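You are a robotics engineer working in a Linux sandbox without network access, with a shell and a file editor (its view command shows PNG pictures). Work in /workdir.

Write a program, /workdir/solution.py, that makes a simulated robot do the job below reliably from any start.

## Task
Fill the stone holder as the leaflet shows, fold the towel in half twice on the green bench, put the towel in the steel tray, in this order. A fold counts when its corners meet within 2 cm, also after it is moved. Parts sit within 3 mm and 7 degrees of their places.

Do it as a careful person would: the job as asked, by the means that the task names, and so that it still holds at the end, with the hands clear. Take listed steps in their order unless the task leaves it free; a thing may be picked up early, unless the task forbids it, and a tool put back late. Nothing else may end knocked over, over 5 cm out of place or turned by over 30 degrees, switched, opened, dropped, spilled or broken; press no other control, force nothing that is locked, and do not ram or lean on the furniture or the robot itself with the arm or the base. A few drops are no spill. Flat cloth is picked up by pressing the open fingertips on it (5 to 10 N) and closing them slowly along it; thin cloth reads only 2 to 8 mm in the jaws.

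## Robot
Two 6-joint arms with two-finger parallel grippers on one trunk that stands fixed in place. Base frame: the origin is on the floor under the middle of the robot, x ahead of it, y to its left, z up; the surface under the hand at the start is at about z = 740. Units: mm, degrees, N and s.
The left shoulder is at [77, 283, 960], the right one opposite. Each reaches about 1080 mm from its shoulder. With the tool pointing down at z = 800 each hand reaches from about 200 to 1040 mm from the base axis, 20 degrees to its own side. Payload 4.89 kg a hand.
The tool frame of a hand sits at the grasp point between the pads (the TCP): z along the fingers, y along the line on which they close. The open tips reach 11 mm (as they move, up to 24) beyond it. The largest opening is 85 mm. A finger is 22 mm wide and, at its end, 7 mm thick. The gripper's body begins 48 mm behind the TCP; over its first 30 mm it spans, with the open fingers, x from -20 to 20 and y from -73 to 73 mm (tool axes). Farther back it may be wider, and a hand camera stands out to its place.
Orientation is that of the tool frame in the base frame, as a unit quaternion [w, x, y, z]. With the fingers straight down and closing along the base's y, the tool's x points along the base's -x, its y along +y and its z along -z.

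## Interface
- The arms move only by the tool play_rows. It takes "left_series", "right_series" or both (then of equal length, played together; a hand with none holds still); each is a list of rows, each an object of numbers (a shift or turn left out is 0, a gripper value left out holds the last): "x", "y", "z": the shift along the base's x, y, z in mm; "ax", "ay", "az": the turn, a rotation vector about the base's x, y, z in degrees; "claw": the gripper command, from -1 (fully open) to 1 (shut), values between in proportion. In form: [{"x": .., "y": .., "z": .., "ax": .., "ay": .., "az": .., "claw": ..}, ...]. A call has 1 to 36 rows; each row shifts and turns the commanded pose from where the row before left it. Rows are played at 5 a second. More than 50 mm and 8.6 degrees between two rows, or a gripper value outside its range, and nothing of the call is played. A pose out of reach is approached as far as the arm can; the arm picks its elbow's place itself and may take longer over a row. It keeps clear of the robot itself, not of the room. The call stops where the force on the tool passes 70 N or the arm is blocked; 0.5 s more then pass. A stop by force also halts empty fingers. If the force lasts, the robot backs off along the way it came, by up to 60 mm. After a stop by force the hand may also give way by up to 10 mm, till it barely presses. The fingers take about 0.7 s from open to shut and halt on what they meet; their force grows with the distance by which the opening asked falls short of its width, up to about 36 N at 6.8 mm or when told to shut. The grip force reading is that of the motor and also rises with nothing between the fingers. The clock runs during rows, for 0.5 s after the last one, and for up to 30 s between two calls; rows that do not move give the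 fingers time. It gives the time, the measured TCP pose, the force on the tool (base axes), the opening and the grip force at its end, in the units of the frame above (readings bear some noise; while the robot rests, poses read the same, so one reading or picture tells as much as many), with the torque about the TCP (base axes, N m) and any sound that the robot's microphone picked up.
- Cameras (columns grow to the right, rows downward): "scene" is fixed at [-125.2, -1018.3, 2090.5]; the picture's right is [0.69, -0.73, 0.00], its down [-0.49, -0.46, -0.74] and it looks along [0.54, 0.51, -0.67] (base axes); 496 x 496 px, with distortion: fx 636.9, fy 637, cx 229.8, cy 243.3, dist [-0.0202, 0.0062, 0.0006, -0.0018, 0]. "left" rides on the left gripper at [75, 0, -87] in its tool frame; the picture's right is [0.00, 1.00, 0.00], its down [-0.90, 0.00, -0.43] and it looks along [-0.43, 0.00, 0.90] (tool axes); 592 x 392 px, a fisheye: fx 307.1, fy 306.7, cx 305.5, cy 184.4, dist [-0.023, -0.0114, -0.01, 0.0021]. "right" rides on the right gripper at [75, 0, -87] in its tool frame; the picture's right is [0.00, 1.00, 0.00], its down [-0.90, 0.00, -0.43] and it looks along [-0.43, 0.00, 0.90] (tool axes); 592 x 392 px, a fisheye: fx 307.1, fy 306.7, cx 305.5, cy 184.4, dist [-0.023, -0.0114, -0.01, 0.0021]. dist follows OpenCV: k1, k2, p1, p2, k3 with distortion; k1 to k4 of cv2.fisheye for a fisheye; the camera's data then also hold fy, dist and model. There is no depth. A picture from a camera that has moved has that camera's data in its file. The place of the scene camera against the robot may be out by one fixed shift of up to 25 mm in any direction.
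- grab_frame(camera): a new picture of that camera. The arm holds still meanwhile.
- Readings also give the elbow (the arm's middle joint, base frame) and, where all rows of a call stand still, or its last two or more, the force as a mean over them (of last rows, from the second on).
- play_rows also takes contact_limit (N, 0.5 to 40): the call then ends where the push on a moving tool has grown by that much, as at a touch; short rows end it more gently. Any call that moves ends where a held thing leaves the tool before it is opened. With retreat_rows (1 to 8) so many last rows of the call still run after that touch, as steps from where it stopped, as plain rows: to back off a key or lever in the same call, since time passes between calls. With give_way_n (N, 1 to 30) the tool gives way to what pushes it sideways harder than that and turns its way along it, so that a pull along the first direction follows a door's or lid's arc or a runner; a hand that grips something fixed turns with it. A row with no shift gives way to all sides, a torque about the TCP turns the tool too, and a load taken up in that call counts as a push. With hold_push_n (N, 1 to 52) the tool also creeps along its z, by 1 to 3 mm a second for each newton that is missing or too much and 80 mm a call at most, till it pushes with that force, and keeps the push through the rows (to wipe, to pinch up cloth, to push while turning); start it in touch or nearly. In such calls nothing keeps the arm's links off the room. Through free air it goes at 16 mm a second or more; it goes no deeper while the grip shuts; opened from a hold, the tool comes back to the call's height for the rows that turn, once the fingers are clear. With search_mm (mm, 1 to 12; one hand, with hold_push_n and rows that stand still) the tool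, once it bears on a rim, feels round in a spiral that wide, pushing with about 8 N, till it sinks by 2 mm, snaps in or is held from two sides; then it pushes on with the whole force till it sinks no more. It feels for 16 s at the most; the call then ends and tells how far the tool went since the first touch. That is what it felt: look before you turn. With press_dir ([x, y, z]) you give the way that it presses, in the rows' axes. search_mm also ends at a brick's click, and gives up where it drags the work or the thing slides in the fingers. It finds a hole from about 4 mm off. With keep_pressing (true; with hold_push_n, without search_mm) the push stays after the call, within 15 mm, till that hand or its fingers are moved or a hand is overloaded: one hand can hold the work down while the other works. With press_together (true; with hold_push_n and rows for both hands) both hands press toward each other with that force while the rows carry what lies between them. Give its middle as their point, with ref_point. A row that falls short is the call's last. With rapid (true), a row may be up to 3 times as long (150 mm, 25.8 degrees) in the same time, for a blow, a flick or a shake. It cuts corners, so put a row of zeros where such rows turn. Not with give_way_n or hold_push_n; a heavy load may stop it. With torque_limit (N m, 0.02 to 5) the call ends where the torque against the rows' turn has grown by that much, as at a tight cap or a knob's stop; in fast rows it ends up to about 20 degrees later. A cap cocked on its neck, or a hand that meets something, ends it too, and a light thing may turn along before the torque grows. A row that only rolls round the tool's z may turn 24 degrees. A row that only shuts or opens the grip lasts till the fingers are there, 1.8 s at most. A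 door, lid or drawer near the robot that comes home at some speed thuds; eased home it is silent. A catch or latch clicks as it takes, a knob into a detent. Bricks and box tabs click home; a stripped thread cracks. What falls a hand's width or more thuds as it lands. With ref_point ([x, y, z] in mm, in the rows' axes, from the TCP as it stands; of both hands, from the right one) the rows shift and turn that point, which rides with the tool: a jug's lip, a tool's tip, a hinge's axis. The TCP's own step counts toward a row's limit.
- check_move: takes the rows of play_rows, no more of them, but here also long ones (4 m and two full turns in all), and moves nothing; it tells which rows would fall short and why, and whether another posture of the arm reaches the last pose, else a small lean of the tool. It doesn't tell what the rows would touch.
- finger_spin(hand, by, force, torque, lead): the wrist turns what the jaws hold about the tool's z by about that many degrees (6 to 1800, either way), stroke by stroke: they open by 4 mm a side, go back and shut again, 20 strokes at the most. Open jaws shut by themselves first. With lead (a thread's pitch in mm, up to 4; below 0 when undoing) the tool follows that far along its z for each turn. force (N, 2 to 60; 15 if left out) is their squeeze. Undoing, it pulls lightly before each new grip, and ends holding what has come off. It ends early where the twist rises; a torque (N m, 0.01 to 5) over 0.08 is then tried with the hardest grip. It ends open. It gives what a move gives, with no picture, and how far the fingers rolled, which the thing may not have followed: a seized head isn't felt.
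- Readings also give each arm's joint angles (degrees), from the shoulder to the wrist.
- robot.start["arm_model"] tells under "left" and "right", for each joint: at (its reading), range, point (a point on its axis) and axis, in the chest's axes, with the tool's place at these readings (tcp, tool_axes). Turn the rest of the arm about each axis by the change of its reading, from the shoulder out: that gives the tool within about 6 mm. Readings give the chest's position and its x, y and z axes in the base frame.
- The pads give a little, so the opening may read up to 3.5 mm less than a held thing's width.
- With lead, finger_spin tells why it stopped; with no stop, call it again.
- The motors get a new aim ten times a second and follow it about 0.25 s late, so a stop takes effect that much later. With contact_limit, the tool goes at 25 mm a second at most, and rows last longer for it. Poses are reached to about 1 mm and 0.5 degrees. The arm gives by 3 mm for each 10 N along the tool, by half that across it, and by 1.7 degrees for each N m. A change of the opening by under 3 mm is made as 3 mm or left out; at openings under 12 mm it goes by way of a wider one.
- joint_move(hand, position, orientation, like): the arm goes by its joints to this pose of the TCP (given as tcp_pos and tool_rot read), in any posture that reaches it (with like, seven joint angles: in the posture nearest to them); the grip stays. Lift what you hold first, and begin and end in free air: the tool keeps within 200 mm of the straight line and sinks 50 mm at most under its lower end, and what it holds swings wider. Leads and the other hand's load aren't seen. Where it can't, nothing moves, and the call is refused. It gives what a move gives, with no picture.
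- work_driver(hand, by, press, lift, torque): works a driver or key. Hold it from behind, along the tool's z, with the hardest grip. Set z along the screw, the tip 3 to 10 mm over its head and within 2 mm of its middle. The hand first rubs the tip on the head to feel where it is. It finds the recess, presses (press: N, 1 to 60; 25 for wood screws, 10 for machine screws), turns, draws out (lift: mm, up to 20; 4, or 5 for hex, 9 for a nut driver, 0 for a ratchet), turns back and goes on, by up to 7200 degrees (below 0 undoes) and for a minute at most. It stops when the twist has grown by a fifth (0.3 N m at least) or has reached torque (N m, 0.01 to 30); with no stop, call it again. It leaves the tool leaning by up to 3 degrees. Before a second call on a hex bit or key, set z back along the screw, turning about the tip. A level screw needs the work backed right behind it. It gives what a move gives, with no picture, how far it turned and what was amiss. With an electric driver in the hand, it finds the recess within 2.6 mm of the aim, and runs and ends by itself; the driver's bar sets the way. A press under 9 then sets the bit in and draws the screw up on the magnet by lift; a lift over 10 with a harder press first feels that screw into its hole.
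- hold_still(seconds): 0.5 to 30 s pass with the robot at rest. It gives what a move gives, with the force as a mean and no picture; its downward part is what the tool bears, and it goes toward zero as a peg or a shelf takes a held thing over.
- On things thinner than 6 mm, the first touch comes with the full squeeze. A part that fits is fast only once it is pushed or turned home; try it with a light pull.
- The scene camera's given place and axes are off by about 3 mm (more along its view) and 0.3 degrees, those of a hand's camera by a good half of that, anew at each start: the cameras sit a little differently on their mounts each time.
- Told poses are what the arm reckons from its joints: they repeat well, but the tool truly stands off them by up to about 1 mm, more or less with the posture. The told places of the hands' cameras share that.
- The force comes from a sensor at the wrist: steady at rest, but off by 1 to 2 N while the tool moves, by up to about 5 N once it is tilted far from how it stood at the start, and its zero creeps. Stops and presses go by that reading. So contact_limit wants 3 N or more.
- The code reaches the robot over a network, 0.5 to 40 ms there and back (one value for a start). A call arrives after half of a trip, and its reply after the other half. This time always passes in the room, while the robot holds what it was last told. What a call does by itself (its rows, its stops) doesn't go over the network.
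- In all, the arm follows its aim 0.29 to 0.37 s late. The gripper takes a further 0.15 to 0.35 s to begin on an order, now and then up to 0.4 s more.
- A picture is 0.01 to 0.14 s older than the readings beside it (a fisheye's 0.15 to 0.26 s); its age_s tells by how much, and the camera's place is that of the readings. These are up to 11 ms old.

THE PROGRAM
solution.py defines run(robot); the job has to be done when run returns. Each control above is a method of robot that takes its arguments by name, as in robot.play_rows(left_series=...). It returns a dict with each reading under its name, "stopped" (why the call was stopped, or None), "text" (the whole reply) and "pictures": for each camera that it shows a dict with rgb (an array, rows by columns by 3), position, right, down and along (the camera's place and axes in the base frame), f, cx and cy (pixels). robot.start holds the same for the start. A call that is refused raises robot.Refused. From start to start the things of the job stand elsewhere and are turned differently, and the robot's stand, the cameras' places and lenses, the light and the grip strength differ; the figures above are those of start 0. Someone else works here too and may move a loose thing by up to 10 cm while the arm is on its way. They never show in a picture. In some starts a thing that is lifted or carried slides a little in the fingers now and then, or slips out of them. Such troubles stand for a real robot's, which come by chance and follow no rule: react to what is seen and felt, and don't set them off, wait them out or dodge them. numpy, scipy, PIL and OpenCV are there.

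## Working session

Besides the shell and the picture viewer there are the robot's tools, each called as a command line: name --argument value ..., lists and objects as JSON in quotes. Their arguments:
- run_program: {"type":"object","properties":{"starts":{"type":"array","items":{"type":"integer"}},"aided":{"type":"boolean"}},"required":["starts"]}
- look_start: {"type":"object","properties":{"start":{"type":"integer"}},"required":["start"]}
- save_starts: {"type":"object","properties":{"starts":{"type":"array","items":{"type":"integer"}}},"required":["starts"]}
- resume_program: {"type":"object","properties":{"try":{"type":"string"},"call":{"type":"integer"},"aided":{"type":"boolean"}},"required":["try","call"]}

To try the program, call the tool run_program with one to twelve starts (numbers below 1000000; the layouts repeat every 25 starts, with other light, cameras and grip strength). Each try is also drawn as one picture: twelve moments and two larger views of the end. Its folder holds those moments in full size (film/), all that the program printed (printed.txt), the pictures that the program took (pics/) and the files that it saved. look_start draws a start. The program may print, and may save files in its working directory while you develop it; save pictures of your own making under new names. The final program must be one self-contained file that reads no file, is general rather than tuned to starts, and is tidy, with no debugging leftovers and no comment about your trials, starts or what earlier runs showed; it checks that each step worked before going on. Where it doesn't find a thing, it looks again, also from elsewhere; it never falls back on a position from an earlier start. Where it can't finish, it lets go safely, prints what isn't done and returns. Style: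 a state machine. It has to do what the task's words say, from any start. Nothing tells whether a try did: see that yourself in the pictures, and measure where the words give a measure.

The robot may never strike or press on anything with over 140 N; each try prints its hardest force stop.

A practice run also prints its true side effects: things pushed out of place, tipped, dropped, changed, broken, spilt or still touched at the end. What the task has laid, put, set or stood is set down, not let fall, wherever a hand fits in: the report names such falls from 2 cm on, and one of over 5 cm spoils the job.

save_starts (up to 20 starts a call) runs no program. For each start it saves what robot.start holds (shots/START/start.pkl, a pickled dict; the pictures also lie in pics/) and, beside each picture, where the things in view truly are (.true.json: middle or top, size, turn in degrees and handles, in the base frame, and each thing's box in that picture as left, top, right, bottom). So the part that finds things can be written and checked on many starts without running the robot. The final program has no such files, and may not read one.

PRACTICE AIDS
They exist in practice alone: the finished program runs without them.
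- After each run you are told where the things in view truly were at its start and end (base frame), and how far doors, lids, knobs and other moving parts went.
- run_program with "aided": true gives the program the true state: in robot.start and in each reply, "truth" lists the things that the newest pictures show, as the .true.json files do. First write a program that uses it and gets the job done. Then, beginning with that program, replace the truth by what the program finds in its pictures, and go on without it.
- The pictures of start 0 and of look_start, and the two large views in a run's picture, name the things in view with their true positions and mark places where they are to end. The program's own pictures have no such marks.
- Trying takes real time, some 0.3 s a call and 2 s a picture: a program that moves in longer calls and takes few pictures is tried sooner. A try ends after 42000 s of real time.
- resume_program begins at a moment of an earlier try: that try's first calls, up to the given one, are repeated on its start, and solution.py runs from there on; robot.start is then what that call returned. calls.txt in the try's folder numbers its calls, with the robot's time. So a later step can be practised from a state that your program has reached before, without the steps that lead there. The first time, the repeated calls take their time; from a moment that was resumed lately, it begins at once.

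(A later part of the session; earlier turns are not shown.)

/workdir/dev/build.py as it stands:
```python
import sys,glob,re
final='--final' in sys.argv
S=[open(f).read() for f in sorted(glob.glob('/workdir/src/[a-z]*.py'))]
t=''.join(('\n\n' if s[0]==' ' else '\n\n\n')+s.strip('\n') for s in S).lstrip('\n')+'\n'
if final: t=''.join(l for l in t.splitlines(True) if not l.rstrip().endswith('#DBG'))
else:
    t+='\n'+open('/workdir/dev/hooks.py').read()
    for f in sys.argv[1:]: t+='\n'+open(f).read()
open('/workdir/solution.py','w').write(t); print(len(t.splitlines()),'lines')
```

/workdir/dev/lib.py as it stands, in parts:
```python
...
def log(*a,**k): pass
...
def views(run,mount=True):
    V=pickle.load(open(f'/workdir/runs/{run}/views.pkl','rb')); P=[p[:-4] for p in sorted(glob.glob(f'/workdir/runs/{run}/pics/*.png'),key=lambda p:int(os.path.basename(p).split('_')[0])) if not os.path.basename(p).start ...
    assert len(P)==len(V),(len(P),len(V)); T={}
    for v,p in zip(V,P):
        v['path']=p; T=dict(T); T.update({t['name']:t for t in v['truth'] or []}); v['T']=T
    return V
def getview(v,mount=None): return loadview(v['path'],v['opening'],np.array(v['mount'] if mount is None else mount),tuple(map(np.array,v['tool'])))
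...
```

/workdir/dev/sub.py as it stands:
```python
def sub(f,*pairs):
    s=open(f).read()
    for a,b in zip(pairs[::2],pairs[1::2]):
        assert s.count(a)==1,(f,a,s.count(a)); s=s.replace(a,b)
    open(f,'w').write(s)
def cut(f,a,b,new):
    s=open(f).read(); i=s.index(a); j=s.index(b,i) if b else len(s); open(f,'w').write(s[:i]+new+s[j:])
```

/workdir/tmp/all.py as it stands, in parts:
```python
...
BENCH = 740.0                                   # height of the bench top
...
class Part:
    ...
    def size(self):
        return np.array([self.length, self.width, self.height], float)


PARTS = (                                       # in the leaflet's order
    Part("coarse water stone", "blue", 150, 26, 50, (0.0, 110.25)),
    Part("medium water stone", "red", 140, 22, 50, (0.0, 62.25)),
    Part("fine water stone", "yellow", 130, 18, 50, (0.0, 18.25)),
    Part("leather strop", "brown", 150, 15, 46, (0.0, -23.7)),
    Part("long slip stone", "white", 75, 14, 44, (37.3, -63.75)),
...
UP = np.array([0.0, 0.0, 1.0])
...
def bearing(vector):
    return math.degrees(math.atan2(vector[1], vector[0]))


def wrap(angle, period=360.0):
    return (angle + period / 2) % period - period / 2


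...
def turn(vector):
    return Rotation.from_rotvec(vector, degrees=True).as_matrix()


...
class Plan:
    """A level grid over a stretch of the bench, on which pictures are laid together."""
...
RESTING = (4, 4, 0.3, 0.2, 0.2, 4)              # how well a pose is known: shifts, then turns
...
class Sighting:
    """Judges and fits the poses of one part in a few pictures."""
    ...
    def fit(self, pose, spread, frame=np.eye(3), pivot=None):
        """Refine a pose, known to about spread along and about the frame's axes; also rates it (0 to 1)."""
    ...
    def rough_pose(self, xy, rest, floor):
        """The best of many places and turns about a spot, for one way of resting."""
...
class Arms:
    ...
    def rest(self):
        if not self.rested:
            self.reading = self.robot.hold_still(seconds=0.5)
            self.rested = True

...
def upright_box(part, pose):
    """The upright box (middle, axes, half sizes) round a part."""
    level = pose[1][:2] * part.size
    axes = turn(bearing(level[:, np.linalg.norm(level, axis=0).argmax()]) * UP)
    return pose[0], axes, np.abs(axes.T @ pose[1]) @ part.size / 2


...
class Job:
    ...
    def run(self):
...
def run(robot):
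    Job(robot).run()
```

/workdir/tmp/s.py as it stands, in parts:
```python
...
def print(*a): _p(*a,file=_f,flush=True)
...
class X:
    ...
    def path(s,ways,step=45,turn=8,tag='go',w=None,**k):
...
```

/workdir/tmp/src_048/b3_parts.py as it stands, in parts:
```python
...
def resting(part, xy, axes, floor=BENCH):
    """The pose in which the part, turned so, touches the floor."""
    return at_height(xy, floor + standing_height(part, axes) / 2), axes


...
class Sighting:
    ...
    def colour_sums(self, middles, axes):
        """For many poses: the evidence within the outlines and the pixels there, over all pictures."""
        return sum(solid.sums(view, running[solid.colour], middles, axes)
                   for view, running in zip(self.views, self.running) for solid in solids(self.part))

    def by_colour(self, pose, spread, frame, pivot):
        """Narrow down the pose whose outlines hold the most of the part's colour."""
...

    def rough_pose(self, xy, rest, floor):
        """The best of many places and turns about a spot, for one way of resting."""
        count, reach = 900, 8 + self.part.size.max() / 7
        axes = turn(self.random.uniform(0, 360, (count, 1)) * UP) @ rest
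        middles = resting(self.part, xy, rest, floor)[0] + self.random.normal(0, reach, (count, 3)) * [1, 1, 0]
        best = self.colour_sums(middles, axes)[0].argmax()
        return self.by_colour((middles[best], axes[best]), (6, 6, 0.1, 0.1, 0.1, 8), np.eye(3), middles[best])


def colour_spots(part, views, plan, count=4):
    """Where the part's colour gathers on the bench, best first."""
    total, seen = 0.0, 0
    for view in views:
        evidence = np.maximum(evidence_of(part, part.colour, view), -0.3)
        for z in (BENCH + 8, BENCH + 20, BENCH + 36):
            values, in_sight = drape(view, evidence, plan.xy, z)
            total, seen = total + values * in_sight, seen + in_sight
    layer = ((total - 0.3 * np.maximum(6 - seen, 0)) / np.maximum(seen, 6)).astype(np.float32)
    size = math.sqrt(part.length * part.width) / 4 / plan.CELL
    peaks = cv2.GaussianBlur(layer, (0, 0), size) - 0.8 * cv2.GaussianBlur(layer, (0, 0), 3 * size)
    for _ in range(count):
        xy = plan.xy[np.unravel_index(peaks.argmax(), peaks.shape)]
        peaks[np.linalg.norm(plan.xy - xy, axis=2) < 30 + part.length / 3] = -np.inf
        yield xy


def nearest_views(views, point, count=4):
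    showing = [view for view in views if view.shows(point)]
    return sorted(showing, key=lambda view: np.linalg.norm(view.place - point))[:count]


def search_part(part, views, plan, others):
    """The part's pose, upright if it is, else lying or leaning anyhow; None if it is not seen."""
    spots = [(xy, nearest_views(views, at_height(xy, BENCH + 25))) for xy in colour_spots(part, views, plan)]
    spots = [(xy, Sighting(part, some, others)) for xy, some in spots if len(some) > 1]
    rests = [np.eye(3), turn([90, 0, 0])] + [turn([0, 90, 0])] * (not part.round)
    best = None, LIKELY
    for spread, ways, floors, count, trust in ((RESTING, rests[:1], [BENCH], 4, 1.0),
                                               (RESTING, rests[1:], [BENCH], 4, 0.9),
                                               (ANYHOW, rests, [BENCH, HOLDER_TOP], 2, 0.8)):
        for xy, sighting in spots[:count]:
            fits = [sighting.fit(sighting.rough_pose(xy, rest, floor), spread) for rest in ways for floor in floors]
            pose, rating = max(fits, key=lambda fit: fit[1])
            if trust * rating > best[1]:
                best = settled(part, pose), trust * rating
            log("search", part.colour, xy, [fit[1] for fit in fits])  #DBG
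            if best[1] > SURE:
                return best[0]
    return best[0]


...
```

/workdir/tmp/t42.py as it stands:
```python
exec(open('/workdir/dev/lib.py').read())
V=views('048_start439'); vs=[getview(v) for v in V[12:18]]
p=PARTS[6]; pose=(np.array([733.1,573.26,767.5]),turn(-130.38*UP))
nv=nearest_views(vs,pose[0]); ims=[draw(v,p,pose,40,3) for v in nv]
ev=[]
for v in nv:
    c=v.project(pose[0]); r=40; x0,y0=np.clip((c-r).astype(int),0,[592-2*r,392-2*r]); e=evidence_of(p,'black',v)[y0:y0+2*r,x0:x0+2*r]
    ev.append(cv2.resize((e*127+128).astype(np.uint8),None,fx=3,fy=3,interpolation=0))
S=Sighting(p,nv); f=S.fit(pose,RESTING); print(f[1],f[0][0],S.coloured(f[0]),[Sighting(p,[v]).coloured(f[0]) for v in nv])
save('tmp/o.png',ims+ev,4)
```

View /workdir/tmp/o.png

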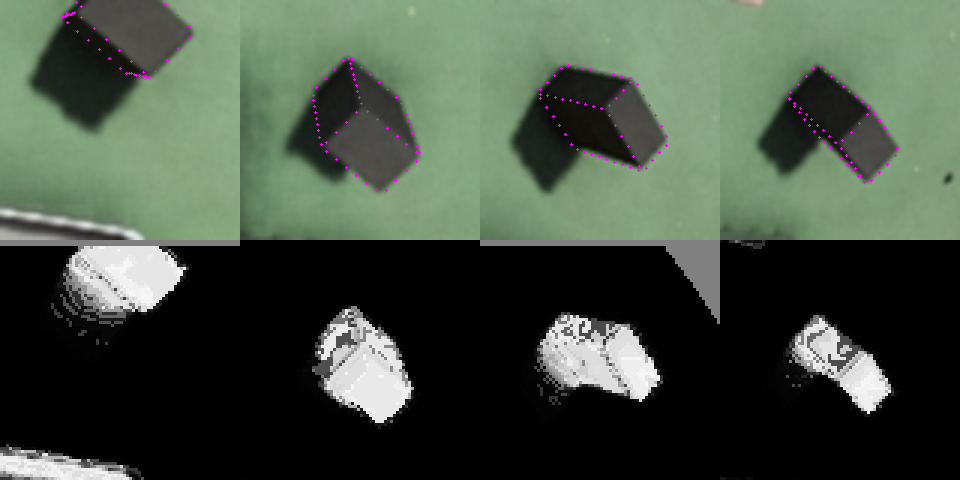

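```bash
cd /workdir && export OMP_NUM_THREADS=1; cat >> tmp/t42.py <<'E'
S=Sighting(p,nv)
for i in range(4):
    r=S.rough_pose(np.array([737,576.5]),np.eye(3),BENCH); print(r[0],round(wrap(bearing(r[1][:,0])+130.4,180)),[round(S.fit((r[0],turn(a*UP)@r[1]),RESTING)[1],2) for a in (0,45,90,135)])
E
time python3 tmp/t42.py; cat tmp/t33.py | head -30
```

```text
0.847741665517456 [733.01 573.28 766.92] 0.6835042607759718 [np.float64(1.1684469952661165), np.float64(0.6496436183605087), np.float64(0.5944388959139344), np.float64(0.5688842630505363)]
[733.84 571.49 767.43] -22 [np.float64(0.86), np.float64(0.62), np.float64(0.46), np.float64(0.5)]
[733.97 570.8  767.6 ] 4 [np.float64(0.81), np.float64(0.4), np.float64(0.41), np.float64(0.37)]
[735.4  570.84 767.53] 19 [np.float64(0.62), np.float64(0.46), np.float64(0.47), np.float64(0.47)]
[735.15 571.09 767.58] 44 [np.float64(0.26), np.float64(0.42), np.float64(0.38), np.float64(0.85)]
exec(open('/workdir/tmp/t32.py').read().split("if __name__=='__main__':\n    from multi")[0])
def chain(sc,p):
    pose=sc.poses[p]; print(p.colour,'at',pose[0],'x',pose[1][:,0],'z',pose[1][:,2],'holder',sc.holder,'front',sc.front)
    print(' near',[(q.colour,sc.poses[q][0].round(0),round(bearing(sc.poses[q][1][:,0]))) for q in PARTS if q!=p and np.linalg.norm(sc.poses[q][0]-pose[0])<150])
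    for h in SIDE:
        G=list(sc.grasps(h,p,pose,False)); print(' ',h,len(G),[(g.face.round(1),(-g.hold[1][2]).round(2)) for g in G[:4]])
    return ''
for s in map(int,sys.argv[1:]): one(s)
real	0m7.245s
user	0m6.804s
sys	0m0.261s
```

```bash
cd /workdir && export OMP_NUM_THREADS=1; python3 - <<'E'
exec(open('dev/sub.py').read())
f='src/b3_parts.py'
cut(f,'    def rough_pose(','\n\ndef colour_spots','''    def search(self, xy, rest, floor, spread):
        """The best fit of many places and turns about a spot, for one way of resting."""
        count, reach = 900, 8 + self.part.size.max() / 7
        axes = turn(self.random.uniform(0, 360, (count, 1)) * UP) @ rest
        middles = resting(self.part, xy, rest, floor)[0] + self.random.normal(0, reach, (count, 3)) * [1, 1, 0]
        best = self.colour_sums(middles, axes)[0].argmax()
        middle, axes = self.by_colour((middles[best], axes[best]), (6, 6, 0.1, 0.1, 0.1, 8), np.eye(3), middles[best])
        footprint = np.abs(rest[:2]) @ self.part.size
        stubby = footprint.max() < 1.5 * footprint.min() and not self.part.round    # its outline hides its turn
        fits = [self.fit((middle, turn(twist * UP) @ axes), spread) for twist in range(0, 180, 45 if stubby else 180)]
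        return max(fits, key=lambda fit: fit[1])
''')
sub(f,"fits = [sighting.fit(sighting.rough_pose(xy, rest, floor), spread) for rest in ways for floor in floors]","fits = [sighting.search(xy, rest, floor, spread) for rest in ways for floor in floors]")
E
grep -n rough_pose src/*.py; cat > tmp/t43.py <<'E'
exec(open('/workdir/dev/lib.py').read())
import re
def one(run):
    V=views(run); vs=[getview(v) for v in V[12:18]]; out=run[4:]
    L=open(f'/workdir/runs/{run}/log.txt').read()
    plan=Plan((560,-100),(1050,700))
    for p in PARTS[6:8]:
        t0=time.time(); ps=search_part(p,vs,plan,[])
        m=re.search(r'noted %s \[\[(\S+) (\S+) \S+\] \[.*\] (\S+)\]'%p.colour,L); old=np.array(m.groups(),float)
        out+=f" | {p.colour} "+('None' if ps is None else f"{np.linalg.norm(ps[0][:2]-old[:2]):.1f} {wrap(bearing(ps[1][:,0])-old[2],180):.0f} {Sighting(p,nearest_views(vs,ps[0])).fit(ps,RESTING)[1]:.2f} {time.time()-t0:.0f}s")
    return out
if __name__=='__main__':
    from multiprocessing import Pool
    R=sorted(os.path.basename(r) for r in glob.glob('/workdir/runs/04[78]_start*'))
    for r in Pool(2).imap(one,R): print(r)
E
python3 tmp/t43.py
```

```text
start405 | black 0.1 1 0.83 5s | pink 0.1 -2 0.90 1s
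start406 | black 0.1 1 0.79 5s | pink 0.1 1 0.92 1s
start407 | black 0.1 1 0.89 5s | pink 0.2 -2 0.84 1s
start409 | black 0.0 0 0.90 5s | pink 0.0 0 0.92 1s
start416 | black 0.0 0 0.89 5s | pink 0.2 -1 0.95 1s
start419 | black 0.1 1 0.87 5s | pink 0.0 0 0.83 1s
start420 | black 461.7 -19 0.79 5s | pink 0.5 90 0.87 1s
start422 | black 0.4 -7 0.83 5s | pink 0.0 0 0.93 1s
start426 | black 0.1 -0 0.92 5s | pink 0.0 0 0.89 1s
start428 | black 0.2 1 0.74 5s | pink 0.1 -1 0.83 1s
start429 | black 0.7 -4 0.74 15s | pink 0.2 89 0.81 1s
start433 | black 0.1 0 0.78 5s | pink 0.0 -0 0.86 1s
start406 | black 0.0 -0 0.70 13s | pink 0.1 0 0.94 1s
start413 | black 0.0 0 0.74 5s | pink 0.4 90 0.79 1s
start416 | black 0.0 1 0.90 5s | pink 0.0 -0 0.88 1s
start421 | black 0.1 -11 0.67 15s | pink 0.0 -0 0.75 1s
start433 | black 902.3 45 0.81 6s | pink 0.1 -0 0.85 1s
start434 | black 0.1 -1 0.85 5s | pink 0.0 -0 0.86 1s
start435 | black 0.0 -0 0.96 5s | pink 0.5 88 0.89 1s
start436 | black 0.0 -0 0.88 5s | pink 0.2 -0 0.84 2s
start437 | black 0.2 0 0.73 5s | pink 0.0 0 0.89 1s
start438 | black 0.1 0 0.83 5s | pink 0.0 0 0.88 1s
start439 | black 0.2 -0 0.85 5s | pink 0.1 0 0.87 1s
start441 | black 0.0 -0 0.79 5s | pink 0.1 88 0.93 1s
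```

```bash
cd /workdir; for r in 047_start420 048_start433; do echo $r; grep -E "^(noted black|search black|SETBACK|STATE seek)" runs/$r/log.txt | cut -c1-130 | head -24; done; grep -c "def search" src/b3_parts.py
```

```text
047_start420
search black [737.31 277.46] [0.35]
search black [723.31 -174.54] [0.33]
search black [569.31 -262.54] [0.19]
search black [995.31 -164.54] [0.35]
search black [737.31 277.46] [0.2 0.24]
search black [723.31 -174.54] [0.42 0.44]
search black [569.31 -262.54] [0.18 0.18]
search black [995.31 -164.54] [0.37 0.37]
search black [737.31 277.46] [0.32 0.41 0.27 0.32 0.26 0.27]
search black [723.31 -174.54] [0.32 0.29 0.48 0.36 0.57 0.55]
noted black [[735.32 -177.31 757.01] [-0.96 0.24 -0.13] 127.19]
SETBACK the rubbing stone is not where it was
STATE seek_part black
search black [795.31 -175.31] [0.17]
search black [859.31 -165.31] [0.19]
search black [569.31 -317.31] [0.07]
search black [791.31 -291.31] [0.09]
search black [795.31 -175.31] [0.19 0.2]
search black [859.31 -165.31] [0.14 0.24]
search black [569.31 -317.31] [0.06 0.17]
search black [791.31 -291.31] [0.11 0.16]
search black [795.31 -175.31] [0.2 0.16 0.21 0.18 0.24 0.21]
search black [859.31 -165.31] [0.21 0.26 0.2 0.23 0.29 0.25]
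noted black None
048_start433
search black [659.91 -511.84] [0.43]
search black [669.91 402.16] [0.44]
search black [567.91 -339.84] [0.3]
search black [747.91 260.16] [0.24]
search black [659.91 -511.84] [0.37 0.46]
search black [669.91 402.16] [0.23 0.25]
search black [567.91 -339.84] [0.19 0.28]
search black [747.91 260.16] [0.25 0.4]
search black [659.91 -511.84] [0.62 0.47 0.51 0.52 0.74 0.57]
search black [669.91 402.16] [0.39 0.45 0.42 0.18 0.44 0.39]
noted black [[688.29 -504.67 758.98] [-0.96 -0.24 0.15] -37.43]
SETBACK the fine water stone slipped or met something
SETBACK the fine water stone slipped or met something
STATE seek_part yellow
SETBACK the rubbing stone is not where it was
STATE seek_part black
search black [567.91 -315.84] [0.09]
search black [567.91 -503.84] [0.15]
search black [863.91 -509.84] [0.07]
search black [821.91 -507.84] [0.08]
search black [567.91 -315.84] [0.14 0.28]
search black [567.91 -503.84] [0.08 0.33]
search black [863.91 -509.84] [0.06 0.12]
search black [821.91 -507.84] [0.05 0.13]
2
```

```bash
cd /workdir && export OMP_NUM_THREADS=1; cat > tmp/t44.py <<'E'
exec(open('/workdir/dev/lib.py').read())
import re
def one(run):
    V=views(run); m=[v for v in V if v['hand']=='right'][-1]['mount'] if 'hand' in V[0] else V[18]['mount']
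    vs=[getview(v,m) for v in V[:4]]+[getview(v) for v in V[12:18]]
    L=open(f'/workdir/runs/{run}/log.txt').read()
    f,s0,s1=map(float,re.search(r'things (\S+) \[(\S+) (\S+)\]',L).groups())
    others=[]
    for p in PARTS[:6]:
        m=re.search(r'noted %s \[\[(\S+) (\S+) (\S+)\] \[.*\] (\S+)\]'%p.colour,L); o=np.array(m.groups(),float); others.append(upright_box(p,(o[:3],turn(o[3]*UP))))
    plan=Plan((f-10,s0-10),(f+415,s1+10)); p=PARTS[6]; t0=time.time(); ps=search_part(p,vs,plan,others)
    return run[4:]+(' None' if ps is None else f" {ps[0].round(0)} up{ps[1][2,2]:.2f} {time.time()-t0:.0f}s")
if __name__=='__main__':
    from multiprocessing import Pool
    R=sorted(os.path.basename(r) for r in glob.glob('/workdir/runs/04[78]_start*'))
    print('; '.join(Pool(2).imap(one,R)))
E
python3 tmp/t44.py; python3 dev/build.py && python3 dev/mock.py 6 2>&1 | tail -4
```

```text
start405 [679. 456. 768.] up1.00 7s; start406 [698. 554. 768.] up1.00 8s; start407 [620. 396. 768.] up1.00 7s; start409 [690. 376. 768.] up1.00 7s; start416 [697. 263. 768.] up1.00 8s; start419 [734. 380. 768.] up1.00 7s; start420 [733. 284. 768.] up1.00 7s; start422 [665. 210. 768.] up1.00 7s; start426 [777. 635. 768.] up1.00 8s; start428 [622. 240. 768.] up1.00 7s; start429 [606. 386. 768.] up1.00 7s; start433 [667. 398. 768.] up1.00 8s; start406 [698. 553. 768.] up1.00 18s; start413 [676. 235. 768.] up1.00 7s; start416 [698. 264. 768.] up1.00 8s; start421 [657. 257. 768.] up1.00 16s; start433 [668. 397. 768.] up1.00 8s; start434 [692. 376. 768.] up1.00 7s; start435 [764. 472. 768.] up1.00 8s; start436 [678. 386. 768.] up1.00 7s; start437 [679. 272. 768.] up1.00 7s; start438 [675. 231. 768.] up1.00 7s; start439 [733. 573. 768.] up1.00 8s; start441 [696. 265. 768.] up1.00 7s
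1997 lines
grip: the jaws did not close on the coarse water stone's sides
grip: the jaws did not close on the coarse water stone's sides
Not done: the coarse water stone into the holder, the medium water stone into the holder, the fine water stone into the holder, the leather strop into the holder, the long slip stone into the holder, the short slip stone into the holder, the rubbing stone into the holder, the polishing bar into the holder, the honing oil flask into the holder, the towel's first fold, the towel's second fold, the towel into the tray
mock ok t=133
```

run_program --starts '[421,437,450,451,452,453,454,455,457,458,460,461]'

```text
start 421: the program ran to its end; ended at 934 s after 727 calls; force stops 0; side effects: none; picture: runs/051_start421/film.png
truly, at the start (base frame, mm): coarse water stone middle [678.0, -173.0, 765.0], turned -79.0 degrees; medium water stone middle [671.0, -239.0, 765.0], turned -95.0 degrees; fine water stone middle [676.0, -288.0, 765.0], turned -86.0 degrees; leather strop middle [689.0, -340.0, 763.0], turned -94.0 degrees; long slip stone middle [689.0, -420.0, 762.0], turned -75.0 degrees; short slip stone middle [795.0, -425.0, 762.0], turned -103.0 degrees; rubbing stone middle [657.0, 259.0, 768.0], turned 110.0 degrees; polishing bar middle [721.0, 274.0, 771.0], turned -141.0 degrees; honing oil flask middle [671.0, 355.0, 790.0], turned -36.0 degrees; towel middle [844.0, 102.0, 742.0], its own corners [[667.0, 261.0, 741.0], [665.0, -52.0, 741.0], [1021.0, -56.0, 741.0], [1024.0, 256.0, 742.0]], 96% lying open; green bench top [935.0, 80.0, 740.0], turned -90.0 degrees; cloth tray top [906.0, 462.0, 744.0], turned -73.0 degrees
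truly, at the end (base frame, mm): coarse water stone middle [895.0, -153.0, 773.0], turned -90.0 degrees; medium water stone middle [896.0, -201.0, 773.0], turned -90.0 degrees; fine water stone middle [896.0, -245.0, 773.0], turned -90.0 degrees; leather strop middle [895.0, -287.0, 771.0], turned -90.0 degrees; long slip stone middle [932.0, -327.0, 770.0], turned -90.0 degrees; short slip stone middle [846.0, -326.0, 770.0], turned -90.0 degrees; rubbing stone middle [837.0, -369.0, 775.0], turned 90.0 degrees; polishing bar middle [894.0, -371.0, 778.0], turned -90.0 degrees; honing oil flask middle [950.0, -369.0, 798.0], turned 12.0 degrees; towel middle [936.0, 461.0, 749.0], its own corners [[937.0, 382.0, 749.0], [825.0, 369.0, 745.0], [822.0, 369.0, 747.0], [930.0, 383.0, 748.0]], 33% lying open; green bench top [935.0, 80.0, 740.0], turned -90.0 degrees; cloth tray top [906.0, 462.0, 744.0], turned -73.0 degrees; wax tin middle [780.0, -800.0, 752.0], turned -90.0 degrees
carry: the honing oil flask slipped or met something
second_fold: the towel slipped or was caught
Done: the holder is full, and the folded towel lies in the tray.

start 437: the program ran to its end; ended at 961 s after 731 calls; force stops 0; side effects: none; picture: runs/051_start437/film.png
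truly, at the start (base frame, mm): coarse water stone middle [683.0, -138.0, 765.0], turned -97.0 degrees; medium water stone middle [698.0, -210.0, 765.0], turned -74.0 degrees; fine water stone middle [805.0, -450.0, 765.0], turned 14.0 degrees; leather strop middle [699.0, -318.0, 763.0], turned -82.0 degrees; long slip stone middle [699.0, -384.0, 762.0], turned 87.0 degrees; short slip stone middle [660.0, -449.0, 762.0], turned -171.0 degrees; rubbing stone middle [679.0, 269.0, 767.0], turned -115.0 degrees; polishing bar middle [692.0, 349.0, 770.0], turned 45.0 degrees; honing oil flask middle [653.0, 444.0, 790.0], turned 125.0 degrees; towel middle [805.0, 80.0, 742.0], its own corners [[628.0, 236.0, 741.0], [628.0, -76.0, 741.0], [983.0, -74.0, 741.0], [983.0, 236.0, 742.0]], 96% lying open; green bench top [935.0, 80.0, 740.0], turned -90.0 degrees; cloth tray top [881.0, 447.0, 744.0], turned -77.0 degrees
truly, at the end (base frame, mm): coarse water stone middle [895.0, -151.0, 773.0], turned -90.0 degrees; medium water stone middle [896.0, -199.0, 773.0], turned -90.0 degrees; fine water stone middle [895.0, -243.0, 773.0], turned 90.0 degrees; leather strop middle [896.0, -285.0, 771.0], turned -90.0 degrees; honing oil flask middle [952.0, -370.0, 798.0], turned 124.0 degrees; towel middle [877.0, 455.0, 748.0], its own corners [[820.0, 362.0, 750.0], [813.0, 358.0, 745.0], [810.0, 358.0, 747.0], [813.0, 359.0, 748.0]], 26% lying open; green bench top [935.0, 80.0, 740.0], turned -90.0 degrees; cloth tray top [881.0, 447.0, 744.0], turned -77.0 degrees; wax tin middle [780.0, -800.0, 752.0], turned -90.0 degrees
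Done: the holder is full, and the folded towel lies in the tray.

start 450: the program ran to its end; ended at 922 s after 690 calls; force stops 0; side effects: none; picture: runs/051_start450/film.png
truly, at the start (base frame, mm): coarse water stone middle [738.0, -145.0, 765.0], turned -81.0 degrees; medium water stone middle [739.0, -237.0, 765.0], turned -88.0 degrees; fine water stone middle [717.0, -300.0, 765.0], turned -88.0 degrees; leather strop middle [735.0, -377.0, 763.0], turned -94.0 degrees; long slip stone middle [784.0, -456.0, 762.0], turned -27.0 degrees; short slip stone middle [683.0, -439.0, 762.0], turned 120.0 degrees; rubbing stone middle [762.0, 380.0, 767.0], turned 61.0 degrees; polishing bar middle [672.0, 482.0, 770.0], turned -26.0 degrees; honing oil flask middle [808.0, 287.0, 790.0], turned -75.0 degrees; towel middle [855.0, 80.0, 742.0], its own corners [[678.0, 236.0, 741.0], [678.0, -76.0, 741.0], [1033.0, -75.0, 741.0], [1033.0, 236.0, 742.0]], 96% lying open; green bench top [985.0, 80.0, 740.0], turned -90.0 degrees; cloth tray top [972.0, 396.0, 744.0], turned -90.0 degrees
truly, at the end (base frame, mm): coarse water stone middle [945.0, -151.0, 773.0], turned -90.0 degrees; medium water stone middle [945.0, -200.0, 773.0], turned -90.0 degrees; fine water stone middle [946.0, -243.0, 773.0], turned -90.0 degrees; leather strop middle [946.0, -286.0, 771.0], turned -90.0 degrees; long slip stone middle [983.0, -326.0, 770.0], turned -90.0 degrees; short slip stone middle [895.0, -327.0, 770.0], turned 90.0 degrees; rubbing stone middle [887.0, -370.0, 775.0], turned 90.0 degrees; polishing bar middle [944.0, -370.0, 778.0], turned 90.0 degrees; honing oil flask middle [1002.0, -371.0, 798.0], turned -38.0 degrees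; towel middle [973.0, 409.0, 748.0], its own corners [[887.0, 342.0, 751.0], [884.0, 335.0, 745.0], [882.0, 335.0, 747.0], [881.0, 340.0, 749.0]], 26% lying open; green bench top [985.0, 80.0, 740.0], turned -90.0 degrees; cloth tray top [972.0, 396.0, 744.0], turned -90.0 degrees
Done: the holder is full, and the folded towel lies in the tray.

start 451: the program ran to its end; ended at 988 s after 748 calls; force stops 0; side effects: none; picture: runs/051_start451/film.png
truly, at the start (base frame, mm): coarse water stone middle [699.0, -141.0, 765.0], turned 71.0 degrees; medium water stone middle [661.0, -208.0, 765.0], turned -88.0 degrees; fine water stone middle [740.0, -306.0, 765.0], turned 17.0 degrees; leather strop middle [617.0, -401.0, 763.0], turned 17.0 degrees; long slip stone middle [680.0, -445.0, 762.0], turned -5.0 degrees; short slip stone middle [845.0, -464.0, 762.0], turned 24.0 degrees; rubbing stone middle [778.0, 635.0, 767.0], turned 69.0 degrees; polishing bar middle [684.0, 283.0, 770.0], turned -54.0 degrees; honing oil flask middle [613.0, 435.0, 790.0], turned 148.0 degrees; towel middle [805.0, 80.0, 742.0], its own corners [[628.0, 236.0, 741.0], [628.0, -76.0, 741.0], [983.0, -75.0, 741.0], [983.0, 236.0, 742.0]], 96% lying open; green bench top [935.0, 80.0, 740.0], turned -90.0 degrees; cloth tray top [902.0, 448.0, 744.0], turned -78.0 degrees
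truly, at the end (base frame, mm): coarse water stone middle [896.0, -151.0, 773.0], turned 90.0 degrees; medium water stone middle [896.0, -200.0, 773.0], turned -90.0 degrees; fine water stone middle [895.0, -244.0, 773.0], turned 90.0 degrees; leather strop middle [896.0, -286.0, 771.0], turned 90.0 degrees; long slip stone middle [933.0, -326.0, 770.0], turned -90.0 degrees; short slip stone middle [846.0, -325.0, 770.0], turned 90.0 degrees; rubbing stone middle [837.0, -369.0, 775.0], turned 90.0 degrees; polishing bar middle [892.0, -369.0, 778.0], turned -90.0 degrees; honing oil flask middle [950.0, -369.0, 798.0], turned 145.0 degrees; towel middle [899.0, 454.0, 747.0], its own corners [[836.0, 359.0, 750.0], [831.0, 364.0, 745.0], [829.0, 362.0, 747.0], [830.0, 359.0, 748.0]], 26% lying open; green bench top [935.0, 80.0, 740.0], turned -90.0 degrees; cloth tray top [902.0, 448.0, 744.0], turned -78.0 degrees; wax tin middle [780.0, -800.0, 752.0], turned -90.0 degrees
Done: the holder is full, and the folded towel lies in the tray.

start 452: the program ran to its end; ended at 957 s after 739 calls; force stops 0; side effects: none; picture: runs/051_start452/film.png
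truly, at the start (base frame, mm): coarse water stone middle [680.0, -268.0, 765.0], turned -68.0 degrees; medium water stone middle [714.0, -161.0, 765.0], turned -82.0 degrees; fine water stone middle [757.0, -530.0, 765.0], turned 80.0 degrees; leather strop middle [710.0, -374.0, 763.0], turned 80.0 degrees; long slip stone middle [744.0, -470.0, 762.0], turned 88.0 degrees; short slip stone middle [659.0, -465.0, 762.0], turned 55.0 degrees; rubbing stone middle [697.0, 347.0, 767.0], turned 175.0 degrees; polishing bar middle [688.0, 529.0, 770.0], turned 87.0 degrees; honing oil flask middle [641.0, 316.0, 790.0], turned -51.0 degrees; towel middle [805.0, 30.0, 742.0], its own corners [[628.0, 186.0, 741.0], [628.0, -126.0, 741.0], [983.0, -125.0, 741.0], [983.0, 186.0, 742.0]], 96% lying open; green bench top [935.0, 30.0, 740.0], turned -90.0 degrees; cloth tray top [869.0, 341.0, 744.0], turned -81.0 degrees; steel tray middle [869.0, 341.0, 751.0], turned -81.0 degrees
truly, at the end (base frame, mm): coarse water stone middle [895.0, -202.0, 773.0], turned -90.0 degrees; medium water stone middle [896.0, -250.0, 773.0], turned -89.0 degrees; fine water stone middle [896.0, -294.0, 773.0], turned 90.0 degrees; leather strop middle [896.0, -336.0, 771.0], turned 91.0 degrees; long slip stone middle [933.0, -375.0, 770.0], turned 90.0 degrees; short slip stone middle [846.0, -376.0, 770.0], turned 91.0 degrees; rubbing stone middle [838.0, -420.0, 775.0], turned -90.0 degrees; polishing bar middle [894.0, -419.0, 778.0], turned 90.0 degrees; honing oil flask middle [952.0, -420.0, 798.0], turned -75.0 degrees; towel middle [873.0, 350.0, 748.0], its own corners [[804.0, 256.0, 749.0], [801.0, 264.0, 745.0], [799.0, 264.0, 747.0], [801.0, 256.0, 748.0]], 26%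 lying open; green bench top [935.0, 30.0, 740.0], turned -90.0 degrees; cloth tray top [869.0, 341.0, 744.0], turned -81.0 degrees
Done: the holder is full, and the folded towel lies in the tray.

start 453: the program ran to its end; ended at 945 s after 718 calls; force stops 0; side effects: none; picture: runs/051_start453/film.png
truly, at the start (base frame, mm): coarse water stone middle [711.0, -235.0, 765.0], turned -86.0 degrees; medium water stone middle [721.0, -298.0, 765.0], turned -88.0 degrees; fine water stone middle [722.0, -398.0, 765.0], turned -108.0 degrees; leather strop middle [604.0, -446.0, 763.0], turned -12.0 degrees; long slip stone middle [659.0, -162.0, 762.0], turned 61.0 degrees; short slip stone middle [664.0, -475.0, 762.0], turned 8.0 degrees; rubbing stone middle [624.0, 239.0, 767.0], turned -179.0 degrees; polishing bar middle [672.0, 301.0, 770.0], turned 42.0 degrees; honing oil flask middle [695.0, 488.0, 790.0], turned 5.0 degrees; towel middle [805.0, 30.0, 742.0], its own corners [[628.0, 186.0, 741.0], [628.0, -126.0, 741.0], [983.0, -125.0, 741.0], [983.0, 186.0, 742.0]], 96% lying open; green bench top [935.0, 30.0, 740.0], turned -90.0 degrees; cloth tray top [913.0, 381.0, 744.0], turned -69.0 degrees
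truly, at the end (base frame, mm): coarse water stone middle [895.0, -202.0, 773.0], turned -90.0 degrees; medium water stone middle [896.0, -250.0, 773.0], turned -90.0 degrees; fine water stone middle [896.0, -294.0, 773.0], turned -90.0 degrees; polishing bar middle [894.0, -420.0, 778.0], turned 90.0 degrees; honing oil flask middle [950.0, -420.0, 798.0], turned 10.0 degrees; towel middle [910.0, 390.0, 748.0], its own corners [[856.0, 294.0, 750.0], [856.0, 288.0, 745.0], [853.0, 287.0, 747.0], [853.0, 289.0, 748.0]], 26% lying open; green bench top [935.0, 30.0, 740.0], turned -90.0 degrees; cloth tray top [913.0, 381.0, 744.0], turned -69.0 degrees
Done: the holder is full, and the folded towel lies in the tray.

start 454: the program ran to its end; ended at 994 s after 744 calls; force stops 0; side effects: none; picture: runs/051_start454/film.png
truly, at the start (base frame, mm): coarse water stone middle [689.0, -250.0, 765.0], turned 57.0 degrees; medium water stone middle [697.0, -342.0, 765.0], turned -84.0 degrees; fine water stone middle [772.0, -562.0, 765.0], turned 95.0 degrees; leather strop middle [708.0, -472.0, 763.0], turned -89.0 degrees; long slip stone middle [650.0, -526.0, 762.0], turned -127.0 degrees; short slip stone middle [716.0, -391.0, 762.0], turned -97.0 degrees; rubbing stone middle [607.0, 386.0, 767.0], turned -120.0 degrees; polishing bar middle [725.0, 458.0, 770.0], turned -51.0 degrees; honing oil flask middle [734.0, 316.0, 790.0], turned 17.0 degrees; towel middle [805.0, -20.0, 742.0], its own corners [[628.0, 136.0, 741.0], [628.0, -176.0, 741.0], [983.0, -175.0, 741.0], [983.0, 136.0, 742.0]], 96% lying open; green bench top [935.0, -20.0, 740.0], turned -90.0 degrees; cloth tray top [911.0, 319.0, 744.0], turned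 -77.0 degrees; steel tray middle [911.0, 319.0, 751.0], turned -77.0 degrees
truly, at the end (base frame, mm): coarse water stone middle [895.0, -252.0, 773.0], turned 90.0 degrees; medium water stone middle [896.0, -300.0, 773.0], turned -90.0 degrees; fine water stone middle [896.0, -344.0, 773.0], turned 90.0 degrees; leather strop middle [895.0, -385.0, 771.0], turned -90.0 degrees; long slip stone middle [933.0, -426.0, 770.0], turned -90.0 degrees; short slip stone middle [845.0, -426.0, 770.0], turned -91.0 degrees; rubbing stone middle [836.0, -470.0, 775.0], turned -90.0 degrees; polishing bar middle [894.0, -470.0, 778.0], turned -90.0 degrees; honing oil flask middle [952.0, -471.0, 798.0], turned -34.0 degrees; towel middle [907.0, 328.0, 748.0], its own corners [[837.0, 239.0, 750.0], [833.0, 241.0, 745.0], [831.0, 240.0, 747.0], [834.0, 238.0, 747.0]], 25% lying open; green bench top [935.0, -20.0, 740.0], turned -90.0 degrees; cloth tray top [911.0, 319.0, 744.0], turned -77.0 degrees
Done: the holder is full, and the folded towel lies in the tray.

start 455: the program ran to its end; ended at 989 s after 743 calls; force stops 0; side effects: none; picture: runs/051_start455/film.png
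truly, at the start (base frame, mm): coarse water stone middle [751.0, -142.0, 765.0], turned -93.0 degrees; medium water stone middle [756.0, -87.0, 765.0], turned 90.0 degrees; fine water stone middle [673.0, -278.0, 765.0], turned -169.0 degrees; leather strop middle [827.0, -266.0, 763.0], turned 5.0 degrees; long slip stone middle [656.0, -399.0, 762.0], turned -157.0 degrees; short slip stone middle [739.0, -393.0, 762.0], turned -66.0 degrees; rubbing stone middle [681.0, 459.0, 767.0], turned -150.0 degrees; polishing bar middle [739.0, 307.0, 770.0], turned -139.0 degrees; honing oil flask middle [734.0, 518.0, 790.0], turned 74.0 degrees; towel middle [855.0, 130.0, 742.0], its own corners [[678.0, 286.0, 741.0], [678.0, -26.0, 741.0], [1033.0, -25.0, 741.0], [1033.0, 286.0, 742.0]], 96% lying open; green bench top [985.0, 130.0, 740.0], turned -90.0 degrees; cloth tray top [916.0, 451.0, 744.0], turned -82.0 degrees
truly, at the end (base frame, mm): coarse water stone middle [946.0, -101.0, 773.0], turned -90.0 degrees; medium water stone middle [946.0, -149.0, 773.0], turned 90.0 degrees; fine water stone middle [946.0, -194.0, 773.0], turned -90.0 degrees; leather strop middle [945.0, -236.0, 771.0], turned 90.0 degrees; long slip stone middle [983.0, -276.0, 770.0], turned -90.0 degrees; short slip stone middle [895.0, -276.0, 770.0], turned -90.0 degrees; rubbing stone middle [887.0, -319.0, 775.0], turned -90.0 degrees; polishing bar middle [942.0, -320.0, 778.0], turned 90.0 degrees; honing oil flask middle [1001.0, -320.0, 798.0], turned 90.0 degrees; towel middle [914.0, 465.0, 748.0], its own corners [[840.0, 385.0, 750.0], [836.0, 379.0, 745.0], [834.0, 379.0, 747.0], [834.0, 383.0, 748.0]], 25% lying open; green bench top [985.0, 130.0, 740.0], turned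 -90.0 degrees; cloth tray top [916.0, 451.0, 744.0], turned -82.0 degrees; wax tin middle [830.0, -750.0, 752.0], turned -90.0 degrees
Done: the holder is full, and the folded towel lies in the tray.

start 457: the program ran to its end; ended at 916 s after 697 calls; force stops 0; side effects: none; picture: runs/051_start457/film.png
truly, at the start (base frame, mm): coarse water stone middle [749.0, -143.0, 765.0], turned 132.0 degrees; medium water stone middle [677.0, -258.0, 765.0], turned 85.0 degrees; fine water stone middle [687.0, -397.0, 765.0], turned -70.0 degrees; leather strop middle [712.0, -327.0, 763.0], turned -93.0 degrees; long slip stone middle [723.0, -474.0, 762.0], turned 77.0 degrees; short slip stone middle [884.0, -447.0, 762.0], turned -60.0 degrees; rubbing stone middle [619.0, 397.0, 767.0], turned -64.0 degrees; polishing bar middle [621.0, 481.0, 770.0], turned 83.0 degrees; honing oil flask middle [617.0, 270.0, 790.0], turned -173.0 degrees; towel middle [833.0, 109.0, 742.0], its own corners [[652.0, 260.0, 741.0], [661.0, -51.0, 741.0], [1015.0, -40.0, 741.0], [1006.0, 270.0, 742.0]], 96% lying open; green bench top [935.0, 80.0, 740.0], turned -90.0 degrees; cloth tray top [813.0, 446.0, 744.0], turned -117.0 degrees
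truly, at the end (base frame, mm): coarse water stone middle [896.0, -151.0, 773.0], turned 90.0 degrees; medium water stone middle [895.0, -199.0, 773.0], turned 90.0 degrees; fine water stone middle [896.0, -243.0, 773.0], turned -90.0 degrees; leather strop middle [895.0, -285.0, 771.0], turned -90.0 degrees; long slip stone middle [933.0, -325.0, 770.0], turned 90.0 degrees; short slip stone middle [845.0, -325.0, 770.0], turned -90.0 degrees; rubbing stone middle [837.0, -369.0, 775.0], turned -90.0 degrees; polishing bar middle [894.0, -369.0, 778.0], turned 90.0 degrees; honing oil flask middle [951.0, -369.0, 798.0], turned -179.0 degrees; towel middle [815.0, 448.0, 747.0], its own corners [[858.0, 341.0, 750.0], [850.0, 341.0, 745.0], [850.0, 339.0, 747.0], [855.0, 337.0, 748.0]], 27% lying open; green bench top [935.0, 80.0, 740.0], turned -90.0 degrees; cloth tray top [813.0, 446.0, 744.0], turned -117.0 degrees; steel tray middle [813.0, 446.0, 751.0], turned -117.0 degrees; wax tin middle [780.0, -800.0, 752.0], turned -90.0 degrees
grip: the fingers met something beside the coarse water stone
Done: the holder is full, and the folded towel lies in the tray.

start 458: the program ran to its end; ended at 960 s after 713 calls; force stops 0; side effects: none; picture: runs/051_start458/film.png
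truly, at the start (base frame, mm): coarse water stone middle [703.0, -232.0, 765.0], turned -106.0 degrees; medium water stone middle [682.0, -317.0, 765.0], turned -94.0 degrees; fine water stone middle [714.0, -371.0, 765.0], turned -85.0 degrees; leather strop middle [706.0, -433.0, 763.0], turned -74.0 degrees; long slip stone middle [681.0, -506.0, 762.0], turned 110.0 degrees; short slip stone middle [790.0, -531.0, 762.0], turned 48.0 degrees; rubbing stone middle [666.0, 399.0, 767.0], turned 97.0 degrees; polishing bar middle [675.0, 282.0, 770.0], turned 49.0 degrees; honing oil flask middle [685.0, 495.0, 790.0], turned -154.0 degrees; towel middle [805.0, -20.0, 742.0], its own corners [[628.0, 136.0, 741.0], [628.0, -176.0, 741.0], [983.0, -174.0, 741.0], [983.0, 136.0, 742.0]], 96% lying open; green bench top [935.0, -20.0, 740.0], turned -90.0 degrees; cloth tray top [876.0, 325.0, 744.0], turned -103.0 degrees; stone holder leaflet middle [1134.0, -287.0, 873.0], turned -92.0 degrees; steel tray middle [876.0, 325.0, 751.0], turned -103.0 degrees
truly, at the end (base frame, mm): coarse water stone middle [896.0, -251.0, 773.0], turned -90.0 degrees; medium water stone middle [895.0, -300.0, 773.0], turned -90.0 degrees; fine water stone middle [896.0, -344.0, 773.0], turned -90.0 degrees; leather strop middle [896.0, -385.0, 771.0], turned -90.0 degrees; long slip stone middle [933.0, -426.0, 770.0], turned 90.0 degrees; short slip stone middle [845.0, -425.0, 770.0], turned 90.0 degrees; rubbing stone middle [836.0, -469.0, 775.0], turned 90.0 degrees; polishing bar middle [893.0, -470.0, 778.0], turned -90.0 degrees; honing oil flask middle [950.0, -470.0, 798.0], turned -147.0 degrees; towel middle [882.0, 330.0, 748.0], its own corners [[785.0,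 284.0, 751.0], [778.0, 277.0, 745.0], [776.0, 278.0, 747.0], [778.0, 280.0, 748.0]], 26% lying open; green bench top [935.0, -20.0, 740.0], turned -90.0 degrees; cloth tray top [876.0, 325.0, 744.0], turned -103.0 degrees
grip: the coarse water stone is not where it was
Done: the holder is full, and the folded towel lies in the tray.

start 460: the program ran to its end; ended at 940 s after 703 calls; force stops 0; side effects: none; picture: runs/051_start460/film.png
truly, at the start (base frame, mm): coarse water stone middle [675.0, -160.0, 765.0], turned 101.0 degrees; medium water stone middle [702.0, -96.0, 765.0], turned 86.0 degrees; fine water stone middle [691.0, -465.0, 765.0], turned 103.0 degrees; leather strop middle [683.0, -358.0, 763.0], turned -99.0 degrees; long slip stone middle [685.0, -271.0, 762.0], turned -9.0 degrees; short slip stone middle [746.0, -269.0, 762.0], turned -167.0 degrees; rubbing stone middle [765.0, 474.0, 767.0], turned 109.0 degrees; polishing bar middle [741.0, 613.0, 770.0], turned 74.0 degrees; honing oil flask middle [746.0, 388.0, 790.0], turned 36.0 degrees; towel middle [805.0, 80.0, 742.0], its own corners [[628.0, 236.0, 741.0], [628.0, -76.0, 741.0], [983.0, -75.0, 741.0], [983.0, 236.0, 742.0]], 96% lying open; green bench top [935.0, 80.0, 740.0], turned -90.0 degrees; cloth tray top [945.0, 387.0, 744.0], turned -94.0 degrees; steel tray middle [945.0, 387.0, 751.0], turned -94.0 degrees
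truly, at the end (base frame, mm): coarse water stone middle [895.0, -151.0, 773.0], turned 90.0 degrees; medium water stone middle [896.0, -199.0, 773.0], turned 90.0 degrees; fine water stone middle [895.0, -244.0, 773.0], turned 90.0 degrees; leather strop middle [896.0, -286.0, 771.0], turned -90.0 degrees; long slip stone middle [933.0, -325.0, 770.0], turned -90.0 degrees; short slip stone middle [845.0, -325.0, 770.0], turned -90.0 degrees; rubbing stone middle [836.0, -370.0, 775.0], turned 90.0 degrees; polishing bar middle [894.0, -369.0, 778.0], turned 90.0 degrees; honing oil flask middle [951.0, -370.0, 798.0], turned 40.0 degrees; towel middle [719.0, 200.0, 749.0], its own corners [[821.0, 300.0, 741.0], [648.0, 75.0, 741.0], [643.0, 75.0, 743.0], [821.0, 298.0, 744.0]], 32% lying open; green bench top [935.0, 80.0, 740.0], turned -90.0 degrees; cloth tray top [945.0, 387.0, 744.0], turned -94.0 degrees; wax tin middle [780.0, -800.0, 752.0], turned -90.0 degrees
second_fold: the towel slipped or was caught
see_towel: the towel's corners do not meet
see_towel: the towel's corners do not meet
see_towel: the towel does not lie as it should
Not done: the towel into the tray

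start 461: the program ran to its end; ended at 941 s after 732 calls; force stops 0; side effects: none; picture: runs/051_start461/film.png
truly, at the start (base frame, mm): coarse water stone middle [695.0, -218.0, 765.0], turned 110.0 degrees; medium water stone middle [707.0, -350.0, 765.0], turned -78.0 degrees; fine water stone middle [696.0, -551.0, 765.0], turned 119.0 degrees; leather strop middle [706.0, -420.0, 763.0], turned -75.0 degrees; long slip stone middle [819.0, -538.0, 762.0], turned -99.0 degrees; short slip stone middle [594.0, -471.0, 762.0], turned 169.0 degrees; rubbing stone middle [678.0, 388.0, 767.0], turned -78.0 degrees; polishing bar middle [666.0, 293.0, 770.0], turned -33.0 degrees; honing oil flask middle [697.0, 502.0, 790.0], turned 166.0 degrees; towel middle [802.0, -7.0, 742.0], its own corners [[626.0, 150.0, 741.0], [625.0, -162.0, 741.0], [980.0, -162.0, 741.0], [980.0, 149.0, 742.0]], 96% lying open; cloth tray top [915.0, 362.0, 744.0], turned -102.0 degrees
truly, at the end (base frame, mm): coarse water stone middle [895.0, -251.0, 773.0], turned 90.0 degrees; medium water stone middle [896.0, -299.0, 773.0], turned -90.0 degrees; fine water stone middle [896.0, -343.0, 773.0], turned 90.0 degrees; leather strop middle [896.0, -385.0, 771.0], turned -90.0 degrees; long slip stone middle [933.0, -425.0, 770.0], turned -90.0 degrees; short slip stone middle [844.0, -425.0, 770.0], turned 90.0 degrees; rubbing stone middle [837.0, -469.0, 775.0], turned -90.0 degrees; polishing bar middle [893.0, -469.0, 778.0], turned -90.0 degrees; honing oil flask middle [951.0, -469.0, 798.0], turned 175.0 degrees; towel middle [915.0, 375.0, 748.0], its own corners [[817.0, 321.0, 750.0], [812.0, 324.0, 745.0], [810.0, 324.0, 747.0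], [811.0, 323.0, 748.0]], 26% lying open; green bench top [935.0, -20.0, 740.0], turned -90.0 degrees; cloth tray top [915.0, 362.0, 744.0], turned -102.0 degrees
Done: the holder is full, and the folded towel lies in the tray.
```

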